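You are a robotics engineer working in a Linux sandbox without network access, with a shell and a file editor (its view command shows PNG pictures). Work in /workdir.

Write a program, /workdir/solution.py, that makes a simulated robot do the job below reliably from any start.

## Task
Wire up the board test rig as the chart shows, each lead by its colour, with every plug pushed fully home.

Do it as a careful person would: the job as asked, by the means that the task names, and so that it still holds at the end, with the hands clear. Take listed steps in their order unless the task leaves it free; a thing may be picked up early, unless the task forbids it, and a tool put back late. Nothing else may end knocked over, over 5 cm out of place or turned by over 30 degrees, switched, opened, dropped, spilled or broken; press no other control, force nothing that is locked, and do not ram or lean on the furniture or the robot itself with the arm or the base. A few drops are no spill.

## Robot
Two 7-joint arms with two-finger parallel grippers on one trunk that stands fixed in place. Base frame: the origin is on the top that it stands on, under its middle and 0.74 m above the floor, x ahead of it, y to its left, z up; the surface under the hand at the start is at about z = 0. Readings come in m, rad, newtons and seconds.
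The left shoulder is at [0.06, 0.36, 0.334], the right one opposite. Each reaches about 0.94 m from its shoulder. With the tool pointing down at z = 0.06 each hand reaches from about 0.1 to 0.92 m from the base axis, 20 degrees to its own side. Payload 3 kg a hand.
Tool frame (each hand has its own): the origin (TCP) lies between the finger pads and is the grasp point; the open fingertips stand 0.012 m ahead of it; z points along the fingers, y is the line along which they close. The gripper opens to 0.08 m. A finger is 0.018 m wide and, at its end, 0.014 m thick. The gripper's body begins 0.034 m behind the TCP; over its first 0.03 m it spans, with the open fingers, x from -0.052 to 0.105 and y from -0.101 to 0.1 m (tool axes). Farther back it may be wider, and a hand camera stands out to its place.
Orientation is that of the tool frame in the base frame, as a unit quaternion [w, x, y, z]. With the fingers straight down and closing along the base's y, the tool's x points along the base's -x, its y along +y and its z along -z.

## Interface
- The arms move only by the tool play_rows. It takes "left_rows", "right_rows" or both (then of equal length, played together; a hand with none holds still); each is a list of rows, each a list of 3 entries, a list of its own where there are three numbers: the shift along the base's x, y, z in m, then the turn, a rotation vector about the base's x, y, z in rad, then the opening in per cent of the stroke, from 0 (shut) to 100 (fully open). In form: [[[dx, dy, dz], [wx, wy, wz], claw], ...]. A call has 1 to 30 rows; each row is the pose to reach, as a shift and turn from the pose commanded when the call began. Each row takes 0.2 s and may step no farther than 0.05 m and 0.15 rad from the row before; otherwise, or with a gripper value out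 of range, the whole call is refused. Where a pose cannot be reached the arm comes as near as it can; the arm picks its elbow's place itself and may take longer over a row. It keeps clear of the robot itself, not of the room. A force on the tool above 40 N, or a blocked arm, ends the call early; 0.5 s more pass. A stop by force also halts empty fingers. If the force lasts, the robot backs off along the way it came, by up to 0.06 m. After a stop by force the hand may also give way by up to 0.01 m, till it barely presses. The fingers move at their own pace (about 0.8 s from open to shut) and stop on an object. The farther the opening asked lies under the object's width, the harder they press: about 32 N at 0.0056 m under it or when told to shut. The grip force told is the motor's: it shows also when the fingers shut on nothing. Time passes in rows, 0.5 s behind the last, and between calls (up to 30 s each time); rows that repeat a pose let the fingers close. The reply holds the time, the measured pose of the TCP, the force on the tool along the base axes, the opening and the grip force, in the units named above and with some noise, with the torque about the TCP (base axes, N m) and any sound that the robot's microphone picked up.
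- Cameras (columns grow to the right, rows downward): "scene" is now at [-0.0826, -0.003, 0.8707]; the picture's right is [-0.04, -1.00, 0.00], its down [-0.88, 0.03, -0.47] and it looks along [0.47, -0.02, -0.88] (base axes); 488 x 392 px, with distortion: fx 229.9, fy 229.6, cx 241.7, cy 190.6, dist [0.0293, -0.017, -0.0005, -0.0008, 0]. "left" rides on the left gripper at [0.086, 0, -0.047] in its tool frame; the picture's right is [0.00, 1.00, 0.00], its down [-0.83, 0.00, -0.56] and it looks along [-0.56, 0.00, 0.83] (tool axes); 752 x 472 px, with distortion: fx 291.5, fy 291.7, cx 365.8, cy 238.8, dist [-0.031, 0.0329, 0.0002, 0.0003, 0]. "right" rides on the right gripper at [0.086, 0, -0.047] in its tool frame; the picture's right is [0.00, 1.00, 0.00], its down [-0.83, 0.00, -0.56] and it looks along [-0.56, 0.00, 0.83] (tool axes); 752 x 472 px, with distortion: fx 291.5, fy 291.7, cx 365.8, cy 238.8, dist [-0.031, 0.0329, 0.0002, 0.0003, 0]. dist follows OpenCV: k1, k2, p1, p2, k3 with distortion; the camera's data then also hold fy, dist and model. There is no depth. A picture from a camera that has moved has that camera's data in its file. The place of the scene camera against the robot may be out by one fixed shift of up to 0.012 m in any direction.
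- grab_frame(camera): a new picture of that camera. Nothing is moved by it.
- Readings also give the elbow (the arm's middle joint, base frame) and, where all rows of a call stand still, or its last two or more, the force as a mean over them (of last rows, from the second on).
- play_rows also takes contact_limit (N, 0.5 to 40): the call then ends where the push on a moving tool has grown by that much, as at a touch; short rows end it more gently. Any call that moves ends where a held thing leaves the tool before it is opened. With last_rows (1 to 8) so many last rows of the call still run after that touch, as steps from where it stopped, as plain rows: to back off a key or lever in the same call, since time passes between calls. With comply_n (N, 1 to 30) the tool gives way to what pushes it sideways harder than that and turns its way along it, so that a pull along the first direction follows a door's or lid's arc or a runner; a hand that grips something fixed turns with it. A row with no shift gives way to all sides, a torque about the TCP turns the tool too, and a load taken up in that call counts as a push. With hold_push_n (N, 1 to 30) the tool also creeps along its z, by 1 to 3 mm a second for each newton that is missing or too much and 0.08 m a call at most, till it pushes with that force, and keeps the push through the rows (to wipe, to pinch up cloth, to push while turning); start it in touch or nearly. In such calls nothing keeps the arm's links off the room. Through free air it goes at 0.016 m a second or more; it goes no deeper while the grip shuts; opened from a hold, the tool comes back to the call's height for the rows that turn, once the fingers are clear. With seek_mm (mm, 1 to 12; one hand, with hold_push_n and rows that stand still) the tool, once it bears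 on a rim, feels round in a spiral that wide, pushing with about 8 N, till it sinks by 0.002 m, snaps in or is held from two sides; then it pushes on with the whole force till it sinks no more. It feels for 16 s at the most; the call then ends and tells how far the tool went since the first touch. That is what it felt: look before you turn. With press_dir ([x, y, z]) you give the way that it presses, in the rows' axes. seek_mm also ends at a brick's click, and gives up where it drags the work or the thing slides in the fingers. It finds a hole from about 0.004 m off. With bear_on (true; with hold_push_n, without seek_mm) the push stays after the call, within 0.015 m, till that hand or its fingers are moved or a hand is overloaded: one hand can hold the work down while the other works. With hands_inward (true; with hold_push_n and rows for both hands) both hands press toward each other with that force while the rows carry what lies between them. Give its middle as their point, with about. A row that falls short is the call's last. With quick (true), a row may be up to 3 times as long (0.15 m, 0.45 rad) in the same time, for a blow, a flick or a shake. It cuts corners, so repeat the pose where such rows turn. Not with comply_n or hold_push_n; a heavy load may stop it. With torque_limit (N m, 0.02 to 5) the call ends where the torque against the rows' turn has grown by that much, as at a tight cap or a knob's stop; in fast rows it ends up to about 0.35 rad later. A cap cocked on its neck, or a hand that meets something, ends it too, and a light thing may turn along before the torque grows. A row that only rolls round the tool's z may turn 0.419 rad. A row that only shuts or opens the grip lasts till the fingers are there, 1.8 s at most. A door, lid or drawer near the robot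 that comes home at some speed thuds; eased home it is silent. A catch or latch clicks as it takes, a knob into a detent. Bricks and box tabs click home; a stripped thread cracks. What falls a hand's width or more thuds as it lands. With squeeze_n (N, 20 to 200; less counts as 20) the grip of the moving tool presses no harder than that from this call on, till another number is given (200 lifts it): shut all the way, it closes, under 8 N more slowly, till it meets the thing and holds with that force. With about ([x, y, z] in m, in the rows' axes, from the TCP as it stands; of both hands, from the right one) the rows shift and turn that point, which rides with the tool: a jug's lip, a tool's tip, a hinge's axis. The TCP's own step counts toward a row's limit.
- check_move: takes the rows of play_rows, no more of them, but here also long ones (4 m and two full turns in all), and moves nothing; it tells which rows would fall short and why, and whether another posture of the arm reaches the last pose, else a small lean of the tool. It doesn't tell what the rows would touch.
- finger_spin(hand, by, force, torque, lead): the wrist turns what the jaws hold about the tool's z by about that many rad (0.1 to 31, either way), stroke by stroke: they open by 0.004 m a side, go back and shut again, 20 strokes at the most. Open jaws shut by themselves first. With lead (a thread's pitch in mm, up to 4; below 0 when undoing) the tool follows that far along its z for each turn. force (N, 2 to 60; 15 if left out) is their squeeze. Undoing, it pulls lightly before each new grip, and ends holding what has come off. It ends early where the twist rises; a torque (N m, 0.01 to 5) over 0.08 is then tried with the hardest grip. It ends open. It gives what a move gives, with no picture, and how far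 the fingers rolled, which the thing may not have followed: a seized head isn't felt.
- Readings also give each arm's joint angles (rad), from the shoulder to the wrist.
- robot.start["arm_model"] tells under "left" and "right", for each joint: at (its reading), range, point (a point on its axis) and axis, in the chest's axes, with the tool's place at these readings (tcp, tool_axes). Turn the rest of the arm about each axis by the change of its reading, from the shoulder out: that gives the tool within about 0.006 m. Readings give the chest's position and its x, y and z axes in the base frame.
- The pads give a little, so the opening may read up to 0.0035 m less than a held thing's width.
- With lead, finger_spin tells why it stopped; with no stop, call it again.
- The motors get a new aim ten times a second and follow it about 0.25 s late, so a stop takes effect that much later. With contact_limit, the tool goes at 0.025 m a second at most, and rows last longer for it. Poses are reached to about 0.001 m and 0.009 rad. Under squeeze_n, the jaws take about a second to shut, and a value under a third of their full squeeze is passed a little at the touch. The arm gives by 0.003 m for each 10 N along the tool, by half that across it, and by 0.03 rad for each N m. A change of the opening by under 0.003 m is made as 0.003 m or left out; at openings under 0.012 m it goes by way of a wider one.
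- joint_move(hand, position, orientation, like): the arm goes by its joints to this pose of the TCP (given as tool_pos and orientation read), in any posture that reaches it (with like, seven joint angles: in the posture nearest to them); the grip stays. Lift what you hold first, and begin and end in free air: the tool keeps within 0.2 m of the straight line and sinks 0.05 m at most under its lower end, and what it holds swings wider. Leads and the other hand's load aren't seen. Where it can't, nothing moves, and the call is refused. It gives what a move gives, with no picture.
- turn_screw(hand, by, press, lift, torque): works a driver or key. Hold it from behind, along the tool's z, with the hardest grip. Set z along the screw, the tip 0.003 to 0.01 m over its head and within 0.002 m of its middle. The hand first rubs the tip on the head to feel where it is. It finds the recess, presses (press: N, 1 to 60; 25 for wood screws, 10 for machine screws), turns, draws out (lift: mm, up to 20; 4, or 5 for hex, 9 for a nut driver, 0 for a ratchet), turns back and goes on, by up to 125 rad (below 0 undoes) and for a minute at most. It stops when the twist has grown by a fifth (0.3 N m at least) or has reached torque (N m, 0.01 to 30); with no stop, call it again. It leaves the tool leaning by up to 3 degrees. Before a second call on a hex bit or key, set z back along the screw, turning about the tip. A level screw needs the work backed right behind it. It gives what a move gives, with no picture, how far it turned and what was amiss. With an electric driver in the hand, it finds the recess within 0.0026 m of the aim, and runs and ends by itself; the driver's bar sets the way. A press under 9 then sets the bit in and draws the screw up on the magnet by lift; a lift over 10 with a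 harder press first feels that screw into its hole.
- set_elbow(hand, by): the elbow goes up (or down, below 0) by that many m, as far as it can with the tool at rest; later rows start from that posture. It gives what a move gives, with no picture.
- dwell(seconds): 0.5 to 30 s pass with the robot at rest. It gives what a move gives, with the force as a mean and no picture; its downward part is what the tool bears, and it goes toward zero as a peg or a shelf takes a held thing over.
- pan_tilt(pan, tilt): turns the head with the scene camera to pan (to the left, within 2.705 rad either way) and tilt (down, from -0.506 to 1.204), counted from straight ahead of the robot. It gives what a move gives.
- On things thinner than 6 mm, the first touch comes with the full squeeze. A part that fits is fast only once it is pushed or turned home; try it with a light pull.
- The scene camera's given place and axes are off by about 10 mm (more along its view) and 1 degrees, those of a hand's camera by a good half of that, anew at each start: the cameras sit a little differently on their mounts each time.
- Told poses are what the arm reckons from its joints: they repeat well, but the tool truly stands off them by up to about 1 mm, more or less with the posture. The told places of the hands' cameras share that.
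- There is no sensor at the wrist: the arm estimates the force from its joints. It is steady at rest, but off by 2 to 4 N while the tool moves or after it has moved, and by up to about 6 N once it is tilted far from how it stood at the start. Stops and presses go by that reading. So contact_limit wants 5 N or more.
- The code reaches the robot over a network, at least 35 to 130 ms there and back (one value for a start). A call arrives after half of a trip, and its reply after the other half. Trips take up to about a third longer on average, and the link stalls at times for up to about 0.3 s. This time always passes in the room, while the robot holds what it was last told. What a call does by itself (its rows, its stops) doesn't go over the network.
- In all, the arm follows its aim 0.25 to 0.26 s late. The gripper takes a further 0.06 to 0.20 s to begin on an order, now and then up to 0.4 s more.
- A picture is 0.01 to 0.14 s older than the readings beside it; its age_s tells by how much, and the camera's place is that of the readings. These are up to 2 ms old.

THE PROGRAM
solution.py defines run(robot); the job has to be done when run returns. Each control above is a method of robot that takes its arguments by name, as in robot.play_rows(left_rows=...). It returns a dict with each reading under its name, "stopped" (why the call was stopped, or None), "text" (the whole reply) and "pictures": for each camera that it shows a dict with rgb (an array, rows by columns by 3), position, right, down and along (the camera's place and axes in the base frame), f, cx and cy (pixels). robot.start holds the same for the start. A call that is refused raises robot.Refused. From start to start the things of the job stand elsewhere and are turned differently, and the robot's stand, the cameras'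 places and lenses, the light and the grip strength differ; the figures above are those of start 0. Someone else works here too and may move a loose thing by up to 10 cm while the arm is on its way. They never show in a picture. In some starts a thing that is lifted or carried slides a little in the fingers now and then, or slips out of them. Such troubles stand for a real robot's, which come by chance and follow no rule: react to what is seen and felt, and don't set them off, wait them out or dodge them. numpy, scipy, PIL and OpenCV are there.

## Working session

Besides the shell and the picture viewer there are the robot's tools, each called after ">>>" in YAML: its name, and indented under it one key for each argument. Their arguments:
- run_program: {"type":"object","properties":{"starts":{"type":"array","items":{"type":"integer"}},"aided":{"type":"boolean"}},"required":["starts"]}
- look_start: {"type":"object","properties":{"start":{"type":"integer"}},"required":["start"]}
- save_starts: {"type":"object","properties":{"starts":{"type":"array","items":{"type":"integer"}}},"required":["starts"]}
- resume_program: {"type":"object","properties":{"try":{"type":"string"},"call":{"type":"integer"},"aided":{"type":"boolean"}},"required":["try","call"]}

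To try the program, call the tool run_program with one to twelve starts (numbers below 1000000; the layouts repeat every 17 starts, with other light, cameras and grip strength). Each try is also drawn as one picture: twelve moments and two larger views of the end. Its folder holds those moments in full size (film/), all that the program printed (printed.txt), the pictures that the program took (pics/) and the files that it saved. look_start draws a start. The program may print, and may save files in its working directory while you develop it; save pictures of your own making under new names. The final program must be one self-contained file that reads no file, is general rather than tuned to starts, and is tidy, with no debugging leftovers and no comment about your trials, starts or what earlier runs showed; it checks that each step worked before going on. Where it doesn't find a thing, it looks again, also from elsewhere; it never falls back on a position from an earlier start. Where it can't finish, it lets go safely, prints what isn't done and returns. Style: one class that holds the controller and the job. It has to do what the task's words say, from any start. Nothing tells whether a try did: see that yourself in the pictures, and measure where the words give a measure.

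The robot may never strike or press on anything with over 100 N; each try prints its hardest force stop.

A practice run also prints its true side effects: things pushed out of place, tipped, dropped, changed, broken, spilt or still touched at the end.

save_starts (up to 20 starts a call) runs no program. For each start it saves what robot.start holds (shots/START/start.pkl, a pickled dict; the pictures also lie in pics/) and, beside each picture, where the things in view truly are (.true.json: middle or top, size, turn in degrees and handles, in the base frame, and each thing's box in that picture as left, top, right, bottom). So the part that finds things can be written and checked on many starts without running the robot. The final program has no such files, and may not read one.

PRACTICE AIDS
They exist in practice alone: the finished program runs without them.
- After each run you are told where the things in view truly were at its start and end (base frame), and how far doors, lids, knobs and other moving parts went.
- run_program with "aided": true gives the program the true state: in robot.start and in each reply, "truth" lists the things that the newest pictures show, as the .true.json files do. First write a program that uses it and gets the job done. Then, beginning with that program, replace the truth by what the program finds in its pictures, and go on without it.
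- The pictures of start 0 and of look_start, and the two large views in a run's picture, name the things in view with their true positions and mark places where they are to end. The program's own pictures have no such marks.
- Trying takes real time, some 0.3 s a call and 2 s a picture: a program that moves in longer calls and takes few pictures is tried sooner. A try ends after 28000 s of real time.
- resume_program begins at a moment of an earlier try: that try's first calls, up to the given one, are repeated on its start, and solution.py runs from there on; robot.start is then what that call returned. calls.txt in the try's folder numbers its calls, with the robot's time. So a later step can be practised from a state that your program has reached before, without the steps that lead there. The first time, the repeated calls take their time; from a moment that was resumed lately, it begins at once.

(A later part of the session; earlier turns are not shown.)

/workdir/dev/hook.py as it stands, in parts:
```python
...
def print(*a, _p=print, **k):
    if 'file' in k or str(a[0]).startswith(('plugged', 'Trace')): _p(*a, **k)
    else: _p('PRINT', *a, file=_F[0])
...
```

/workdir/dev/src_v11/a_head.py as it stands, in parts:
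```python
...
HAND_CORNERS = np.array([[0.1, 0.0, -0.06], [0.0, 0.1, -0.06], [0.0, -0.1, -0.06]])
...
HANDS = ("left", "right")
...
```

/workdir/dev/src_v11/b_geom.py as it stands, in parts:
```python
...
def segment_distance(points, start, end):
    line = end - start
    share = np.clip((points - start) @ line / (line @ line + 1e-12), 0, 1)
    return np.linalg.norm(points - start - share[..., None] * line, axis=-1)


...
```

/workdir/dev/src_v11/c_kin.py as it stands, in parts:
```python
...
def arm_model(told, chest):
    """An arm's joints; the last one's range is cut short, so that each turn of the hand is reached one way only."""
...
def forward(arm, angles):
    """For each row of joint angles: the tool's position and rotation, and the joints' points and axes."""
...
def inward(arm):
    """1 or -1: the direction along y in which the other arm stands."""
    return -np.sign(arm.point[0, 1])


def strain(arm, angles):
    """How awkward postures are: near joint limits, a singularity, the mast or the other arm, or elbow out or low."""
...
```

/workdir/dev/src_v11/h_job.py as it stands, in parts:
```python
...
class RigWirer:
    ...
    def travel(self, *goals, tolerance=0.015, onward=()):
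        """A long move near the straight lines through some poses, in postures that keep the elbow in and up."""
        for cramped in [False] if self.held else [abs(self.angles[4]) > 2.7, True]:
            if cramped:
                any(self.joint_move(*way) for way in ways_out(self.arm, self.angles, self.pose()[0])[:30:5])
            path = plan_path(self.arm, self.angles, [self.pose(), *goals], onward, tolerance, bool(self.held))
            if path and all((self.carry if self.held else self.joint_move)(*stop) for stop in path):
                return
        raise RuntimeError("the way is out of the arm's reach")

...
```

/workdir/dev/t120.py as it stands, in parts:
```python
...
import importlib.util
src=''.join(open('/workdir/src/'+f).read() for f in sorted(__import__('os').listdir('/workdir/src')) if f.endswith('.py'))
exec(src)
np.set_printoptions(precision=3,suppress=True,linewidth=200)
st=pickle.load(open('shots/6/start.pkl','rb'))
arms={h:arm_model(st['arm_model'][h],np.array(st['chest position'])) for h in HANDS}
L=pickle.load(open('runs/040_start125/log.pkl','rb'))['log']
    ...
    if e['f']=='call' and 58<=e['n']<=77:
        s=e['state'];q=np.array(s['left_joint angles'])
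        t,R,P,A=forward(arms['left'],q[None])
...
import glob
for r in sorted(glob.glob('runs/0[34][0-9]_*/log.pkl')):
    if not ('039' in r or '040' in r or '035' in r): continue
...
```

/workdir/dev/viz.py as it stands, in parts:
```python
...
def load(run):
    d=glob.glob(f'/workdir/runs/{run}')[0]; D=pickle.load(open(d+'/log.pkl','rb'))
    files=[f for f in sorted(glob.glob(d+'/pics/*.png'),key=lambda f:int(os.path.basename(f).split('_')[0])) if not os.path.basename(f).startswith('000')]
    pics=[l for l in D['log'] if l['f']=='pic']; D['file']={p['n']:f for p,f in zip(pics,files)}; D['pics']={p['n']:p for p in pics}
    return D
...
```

View /workdir/runs/040_start125/film.png

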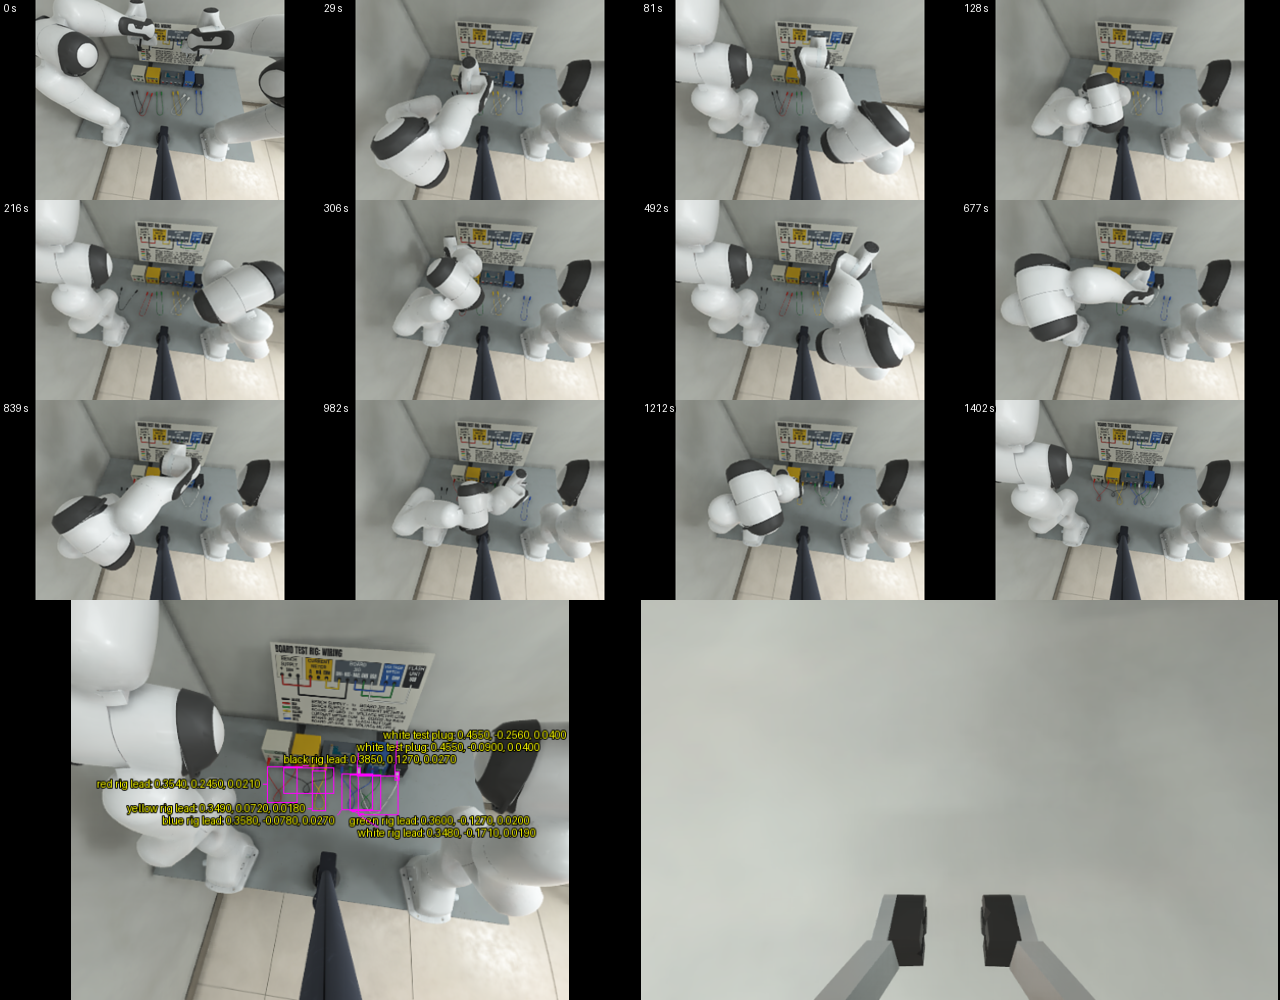

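```bash
cd /workdir; cat > dev/t121.py <<'E'
import sys,pickle,numpy as np,glob,os
src=''.join(open('/workdir/src/'+f).read() for f in sorted(os.listdir('/workdir/src')) if f.endswith('.py'))
exec(src)
np.set_printoptions(precision=2,suppress=True,linewidth=200)
st=pickle.load(open('shots/6/start.pkl','rb'))
arms={h:arm_model(st['arm_model'][h],np.array(st['chest position'])) for h in HANDS}
rows=[]
for r in sorted(glob.glob('runs/0[34][0-9]_*/log.pkl')):
    if not ('039' in r or '040' in r or '035' in r): continue
    L=pickle.load(open(r,'rb'))['log']
    prev=None
    for e in L:
        if e['f']!='call': continue
        if prev is not None and e['name']=='joint_move':
            h=e['hand'];a=arms[h]
            q0=np.array(prev['state'][h+'_joint angles']);q1=np.array(e['state'][h+'_joint angles'])
            way=q0+np.linspace(0,1,11)[:,None]*(q1-q0)
            t,R,P,A=forward(a,way)
            cor=t[:,None]+HAND_CORNERS@R.swapaxes(1,2)
            o=-inward(a)
            astray=segment_distance(t,t[0],t[-1]+1e-6).max()
            rows.append((r[5:17],e['n'],h[0],(o*P[:,5,1]).max(),(o*P[:,3,1]).max(),(o*cor[...,1]).max(),astray,t[:,2].min(),np.abs(q1-q0).max(),strain(a,q0[None])[0],q0,q1,t[0],t[-1]))
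        prev=e
print(len(rows))
for k,name in ((3,'wrist'),(5,'corner'),(6,'astray')):
    print(name)
    for r in sorted(rows,key=lambda r:-r[k])[:16]:
        print(r[0],r[1],r[2],'wr %.2f el %.2f co %.2f astray %.2f zmin %.2f dq %.1f str %.0f'%r[3:10],*r[10:])
print([ (t,sum(r[6]>t for r in rows)) for t in (0.03,0.05,0.07,0.1,0.15)])
E
python3 dev/t121.py
```

```text
7514
wrist
040_start125 73 l wr 0.55 el 0.45 co 0.56 astray 0.14 zmin 0.13 dq 2.6 str 62 [ 0.69 -0.47 -0.67  2.64  2.55 -0.54 -2.66] [ 0.93  0.44 -1.73  2.93  1.35  2.03 -2.5 ] [0.38 0.42 0.25] [0.33 0.37 0.22]
040_start125 76 l wr 0.54 el 0.26 co 0.49 astray 0.05 zmin 0.25 dq 1.8 str 4 [ 1.09  0.61 -1.92  2.95  1.37  2.2  -2.42] [ 1.74  1.22 -2.1   2.16  0.97  1.77 -0.58] [0.33 0.37 0.25] [0.5  0.26 0.4 ]
040_start128 3 l wr 0.51 el 0.42 co 0.61 astray 0.20 zmin 0.35 dq 2.0 str 39 [ 0.32 -0.48 -0.4   1.97 -0.18  1.54 -0.04] [ 1.64  0.79 -2.37  1.88  0.65  1.73 -0.72] [0.48 0.45 0.55] [0.49 0.44 0.58]
039_start111 1762 l wr 0.51 el 0.19 co 0.68 astray 0.01 zmin 0.15 dq 0.3 str 0 [ 1.27  0.74 -1.48  2.44  0.7   1.16 -0.79] [ 0.93  1.02 -1.46  2.29  0.85  1.28 -1.12] [0.44 0.46 0.15] [0.44 0.58 0.15]
039_start111 1764 l wr 0.51 el 0.19 co 0.68 astray 0.00 zmin 0.15 dq 0.2 str 0 [ 0.93  1.02 -1.46  2.29  0.85  1.28 -1.12] [ 0.99  1.2  -1.51  2.29  0.98  1.41 -1.18] [0.44 0.58 0.15] [0.44 0.57 0.15]
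035_start94/ 3 l wr 0.50 el 0.42 co 0.61 astray 0.20 zmin 0.35 dq 2.0 str 41 [ 0.35 -0.5  -0.4   1.98 -0.19  1.54 -0.02] [ 1.67  0.78 -2.38  1.88  0.63  1.72 -0.69] [0.48 0.45 0.55] [0.49 0.43 0.58]
040_start145 3 l wr 0.50 el 0.42 co 0.60 astray 0.21 zmin 0.36 dq 2.0 str 39 [ 0.33 -0.49 -0.37  1.98 -0.17  1.54 -0.01] [ 1.68  0.79 -2.38  1.86  0.65  1.73 -0.67] [0.48 0.43 0.55] [0.49 0.42 0.59]
035_start97/ 3 l wr 0.50 el 0.42 co 0.60 astray 0.21 zmin 0.36 dq 2.0 str 40 [ 0.35 -0.49 -0.39  1.98 -0.18  1.54 -0.  ] [ 1.68  0.79 -2.38  1.87  0.66  1.72 -0.68] [0.48 0.43 0.55] [0.49 0.42 0.59]
039_start111 1766 l wr 0.49 el 0.16 co 0.67 astray 0.01 zmin 0.14 dq 0.5 str 0 [ 0.99  1.2  -1.51  2.29  0.98  1.41 -1.18] [ 1.17  1.06 -1.48  2.58  1.43  0.89 -0.73] [0.44 0.57 0.15] [0.44 0.58 0.14]
039_start111 1527 l wr 0.47 el 0.16 co 0.65 astray 0.00 zmin 0.15 dq 0.2 str 0 [ 1.24  1.04 -1.52  2.4   0.91  1.34 -0.97] [ 1.04  1.08 -1.49  2.33  0.91  1.33 -1.1 ] [0.44 0.48 0.15] [0.44 0.55 0.15]
039_start111 1529 l wr 0.47 el 0.16 co 0.65 astray 0.00 zmin 0.15 dq 0.1 str 0 [ 1.04  1.08 -1.49  2.33  0.91  1.33 -1.1 ] [ 1.18  1.03 -1.53  2.44  0.9   1.3  -1.06] [0.44 0.55 0.15] [0.42 0.52 0.15]
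039_start111 1532 l wr 0.47 el 0.18 co 0.67 astray 0.00 zmin 0.14 dq 0.6 str 0 [ 1.15  0.84 -1.49  2.61  1.29  0.74 -0.86] [ 1.1   1.09 -1.4   2.62  1.87  0.72 -0.89] [0.43 0.58 0.14] [0.43 0.62 0.14]
039_start111 1536 l wr 0.47 el 0.12 co 0.67 astray 0.01 zmin 0.18 dq 0.4 str 0 [ 1.29  1.07 -1.78  2.66  1.46  0.83 -0.69] [ 1.33  1.08 -1.66  2.55  1.04  1.25 -0.92] [0.43 0.62 0.25] [0.42 0.51 0.18]
040_start127 7 r wr 0.47 el 0.42 co 0.57 astray 0.21 zmin 0.35 dq 2.0 str 40 [ 0.36 -0.5  -0.34  1.99 -0.17  1.54  0.05] [ 1.76  0.79 -2.39  1.87  0.63  1.71 -0.61] [ 0.48 -0.41  0.55] [ 0.49 -0.39  0.58]
039_start111 1531 l wr 0.47 el 0.18 co 0.66 astray 0.01 zmin 0.14 dq 0.6 str 0 [ 1.18  1.03 -1.53  2.44  0.9   1.3  -1.06] [ 1.15  0.84 -1.49  2.61  1.29  0.74 -0.86] [0.42 0.52 0.15] [0.43 0.58 0.14]
035_start101 7 r wr 0.46 el 0.42 co 0.56 astray 0.21 zmin 0.35 dq 2.0 str 40 [ 0.38 -0.5  -0.34  1.99 -0.17  1.54  0.07] [ 1.75  0.8  -2.38  1.87  0.65  1.72 -0.61] [ 0.48 -0.4   0.55] [ 0.49 -0.39  0.59]
corner
039_start111 1762 l wr 0.51 el 0.19 co 0.68 astray 0.01 zmin 0.15 dq 0.3 str 0 [ 1.27  0.74 -1.48  2.44  0.7   1.16 -0.79] [ 0.93  1.02 -1.46  2.29  0.85  1.28 -1.12] [0.44 0.46 0.15] [0.44 0.58 0.15]
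039_start111 1764 l wr 0.51 el 0.19 co 0.68 astray 0.00 zmin 0.15 dq 0.2 str 0 [ 0.93  1.02 -1.46  2.29  0.85  1.28 -1.12] [ 0.99  1.2  -1.51  2.29  0.98  1.41 -1.18] [0.44 0.58 0.15] [0.44 0.57 0.15]
039_start111 1532 l wr 0.47 el 0.18 co 0.67 astray 0.00 zmin 0.14 dq 0.6 str 0 [ 1.15  0.84 -1.49  2.61  1.29  0.74 -0.86] [ 1.1   1.09 -1.4   2.62  1.87  0.72 -0.89] [0.43 0.58 0.14] [0.43 0.62 0.14]
039_start111 1536 l wr 0.47 el 0.12 co 0.67 astray 0.01 zmin 0.18 dq 0.4 str 0 [ 1.29  1.07 -1.78  2.66  1.46  0.83 -0.69] [ 1.33  1.08 -1.66  2.55  1.04  1.25 -0.92] [0.43 0.62 0.25] [0.42 0.51 0.18]
039_start111 1766 l wr 0.49 el 0.16 co 0.67 astray 0.01 zmin 0.14 dq 0.5 str 0 [ 0.99  1.2  -1.51  2.29  0.98  1.41 -1.18] [ 1.17  1.06 -1.48  2.58  1.43  0.89 -0.73] [0.44 0.57 0.15] [0.44 0.58 0.14]
039_start111 1531 l wr 0.47 el 0.18 co 0.66 astray 0.01 zmin 0.14 dq 0.6 str 0 [ 1.18  1.03 -1.53  2.44  0.9   1.3  -1.06] [ 1.15  0.84 -1.49  2.61  1.29  0.74 -0.86] [0.42 0.52 0.15] [0.43 0.58 0.14]
039_start111 1527 l wr 0.47 el 0.16 co 0.65 astray 0.00 zmin 0.15 dq 0.2 str 0 [ 1.24  1.04 -1.52  2.4   0.91  1.34 -0.97] [ 1.04  1.08 -1.49  2.33  0.91  1.33 -1.1 ] [0.44 0.48 0.15] [0.44 0.55 0.15]
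039_start111 1529 l wr 0.47 el 0.16 co 0.65 astray 0.00 zmin 0.15 dq 0.1 str 0 [ 1.04  1.08 -1.49  2.33  0.91  1.33 -1.1 ] [ 1.18  1.03 -1.53  2.44  0.9   1.3  -1.06] [0.44 0.55 0.15] [0.42 0.52 0.15]
039_start111 1767 l wr 0.46 el 0.13 co 0.65 astray 0.00 zmin 0.14 dq 0.3 str 0 [ 1.17  1.06 -1.48  2.58  1.43  0.89 -0.73] [ 1.22  1.07 -1.38  2.63  1.76  0.62 -0.58] [0.44 0.58 0.14] [0.44 0.59 0.14]
039_start111 1493 l wr 0.44 el 0.16 co 0.64 astray 0.00 zmin 0.13 dq 0.5 str 0 [ 1.27  0.81 -1.53  2.64  1.41  0.81 -1.27] [ 1.27  0.96 -1.5   2.71  1.92  0.9  -1.54] [0.45 0.53 0.14] [0.45 0.54 0.13]
039_start111 1500 l wr 0.44 el 0.12 co 0.64 astray 0.01 zmin 0.19 dq 0.4 str 0 [ 1.5   1.   -1.92  2.73  1.52  1.   -1.3 ] [ 1.67  1.17 -1.76  2.65  1.21  1.28 -0.9 ] [0.45 0.54 0.25] [0.44 0.41 0.19]
039_start111 1492 l wr 0.44 el 0.17 co 0.63 astray 0.01 zmin 0.14 dq 0.6 str 0 [ 1.16  0.86 -1.47  2.4   0.78  1.21 -0.93] [ 1.27  0.81 -1.53  2.64  1.41  0.81 -1.27] [0.44 0.51 0.15] [0.45 0.53 0.14]
039_start111 1771 l wr 0.43 el 0.13 co 0.62 astray 0.01 zmin 0.17 dq 0.4 str 0 [ 1.42  1.08 -1.77  2.68  1.34  0.76 -0.37] [ 1.35  0.92 -1.55  2.39  0.92  1.19 -0.64] [0.44 0.59 0.25] [0.49 0.45 0.17]
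039_start111 1621 l wr 0.45 el 0.18 co 0.62 astray 0.00 zmin 0.15 dq 1.3 str 0 [ 1.45  0.86 -1.89  2.52  0.9   1.17  0.33] [ 1.12  0.85 -1.46  2.38  0.75  1.19 -0.93] [0.45 0.51 0.25] [0.44 0.52 0.15]
039_start111 1623 l wr 0.45 el 0.18 co 0.62 astray 0.01 zmin 0.15 dq 0.8 str 0 [ 1.12  0.85 -1.46  2.38  0.75  1.19 -0.93] [ 1.94  1.13 -1.94  2.62  0.81  1.62 -0.69] [0.44 0.52 0.15] [0.36 0.33 0.24]
040_start128 3 l wr 0.51 el 0.42 co 0.61 astray 0.20 zmin 0.35 dq 2.0 str 39 [ 0.32 -0.48 -0.4   1.97 -0.18  1.54 -0.04] [ 1.64  0.79 -2.37  1.88  0.65  1.73 -0.72] [0.48 0.45 0.55] [0.49 0.44 0.58]
astray
039_start108 722 r wr 0.10 el 0.47 co 0.12 astray 0.35 zmin 0.04 dq 3.8 str 22 [ 1.64  0.39 -0.8   1.96  2.85 -0.57 -1.99] [-0.65  1.15  2.01  2.01 -1.    1.75  1.51] [ 0.44 -0.02  0.24] [ 0.42 -0.01  0.4 ]
039_start113 548 r wr 0.10 el 0.47 co 0.12 astray 0.34 zmin 0.06 dq 3.8 str 23 [ 1.5   0.39 -0.64  1.95  2.85 -0.58 -2.  ] [-0.65  1.15  2.01  2.01 -1.    1.75  1.51] [ 0.44 -0.02  0.23] [ 0.42 -0.01  0.4 ]
039_start111 645 l wr 0.33 el 0.52 co 0.54 astray 0.30 zmin -0.02 dq 5.2 str 28 [ 2.71  0.29 -2.63  2.57  2.88 -0.55 -2.18] [-2.32  0.62  2.55  2.66 -0.38  1.05  0.52] [0.38 0.4  0.25] [0.42 0.28 0.3 ]
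040_start119 276 r wr 0.08 el 0.40 co 0.17 astray 0.24 zmin 0.10 dq 2.0 str 21 [ 1.04 -0.38  0.    2.52  0.    1.   -0.34] [ 2.74  1.22 -2.01  2.42  1.01  1.58 -1.14] [ 0.27 -0.    0.31] [ 0.27 -0.    0.31]
039_start112 247 l wr 0.23 el 0.47 co 0.35 astray 0.24 zmin 0.05 dq 4.8 str 25 [ 2.88  0.19 -2.41  2.45  2.81 -0.36 -2.38] [-1.92  0.5   2.44  2.54 -0.36  1.03  0.78] [0.44 0.24 0.25] [0.42 0.17 0.3 ]
039_start116 7 r wr 0.42 el 0.43 co 0.52 astray 0.23 zmin 0.34 dq 2.1 str 53 [ 0.49 -0.56 -0.32  2.04 -0.19  1.55  0.2 ] [ 1.86  0.85 -2.42  1.91  0.65  1.74 -0.54] [ 0.46 -0.35  0.55] [ 0.48 -0.35  0.58]
039_start118 7 r wr 0.38 el 0.42 co 0.49 astray 0.22 zmin 0.34 dq 2.1 str 44 [ 0.52 -0.51 -0.3   2.01 -0.17  1.53  0.25] [ 1.91  0.83 -2.39  1.89  0.64  1.72 -0.47] [ 0.47 -0.32  0.55] [ 0.49 -0.32  0.58]
039_start111 3 l wr 0.42 el 0.42 co 0.52 astray 0.22 zmin 0.35 dq 2.1 str 40 [ 0.43 -0.5  -0.29  2.   -0.16  1.54  0.16] [ 1.84  0.81 -2.39  1.88  0.64  1.72 -0.53] [0.48 0.35 0.55] [0.49 0.35 0.59]
035_start99/ 7 r wr 0.40 el 0.42 co 0.50 astray 0.22 zmin 0.35 dq 2.1 str 40 [ 0.46 -0.49 -0.29  2.   -0.15  1.53  0.2 ] [ 1.89  0.8  -2.38  1.88  0.63  1.71 -0.48] [ 0.48 -0.34  0.55] [ 0.49 -0.34  0.59]
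040_start124 3 l wr 0.36 el 0.42 co 0.47 astray 0.22 zmin 0.35 dq 2.1 str 39 [ 0.55 -0.48 -0.3   1.98 -0.16  1.54  0.28] [ 1.94  0.81 -2.37  1.87  0.63  1.71 -0.42] [0.48 0.3  0.55] [0.49 0.31 0.59]
039_start106 3 l wr 0.37 el 0.42 co 0.47 astray 0.22 zmin 0.35 dq 2.1 str 41 [ 0.56 -0.49 -0.31  1.99 -0.17  1.54  0.27] [ 1.94  0.8  -2.38  1.88  0.62  1.7  -0.42] [0.48 0.31 0.55] [0.49 0.31 0.58]
035_start96/ 3 l wr 0.38 el 0.43 co 0.48 astray 0.22 zmin 0.35 dq 2.0 str 43 [ 0.56 -0.5  -0.33  1.99 -0.18  1.54  0.26] [ 1.92  0.8  -2.38  1.87  0.63  1.71 -0.44] [0.48 0.32 0.55] [0.49 0.32 0.58]
040_start133 7 r wr 0.43 el 0.42 co 0.53 astray 0.22 zmin 0.35 dq 2.1 str 42 [ 0.43 -0.5  -0.33  2.   -0.17  1.54  0.14] [ 1.82  0.8  -2.39  1.88  0.64  1.71 -0.55] [ 0.48 -0.37  0.55] [ 0.49 -0.36  0.59]
040_start121 7 r wr 0.38 el 0.43 co 0.48 astray 0.22 zmin 0.35 dq 2.0 str 43 [ 0.56 -0.5  -0.33  1.99 -0.18  1.54  0.27] [ 1.92  0.8  -2.38  1.87  0.62  1.71 -0.44] [ 0.48 -0.32  0.55] [ 0.49 -0.32  0.59]
039_start108 3 l wr 0.39 el 0.43 co 0.49 astray 0.22 zmin 0.35 dq 2.0 str 43 [ 0.54 -0.5  -0.33  1.99 -0.18  1.54  0.24] [ 1.9   0.8  -2.38  1.88  0.62  1.7  -0.47] [0.48 0.33 0.55] [0.5  0.33 0.59]
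039_start114 3 l wr 0.42 el 0.42 co 0.52 astray 0.22 zmin 0.35 dq 2.1 str 42 [ 0.47 -0.5  -0.33  1.99 -0.17  1.54  0.18] [ 1.86  0.79 -2.39  1.87  0.62  1.71 -0.51] [0.48 0.35 0.55] [0.49 0.35 0.59]
[(0.03, np.int64(1064)), (0.05, np.int64(175)), (0.07, np.int64(137)), (0.1, np.int64(116)), (0.15, np.int64(91))]
```

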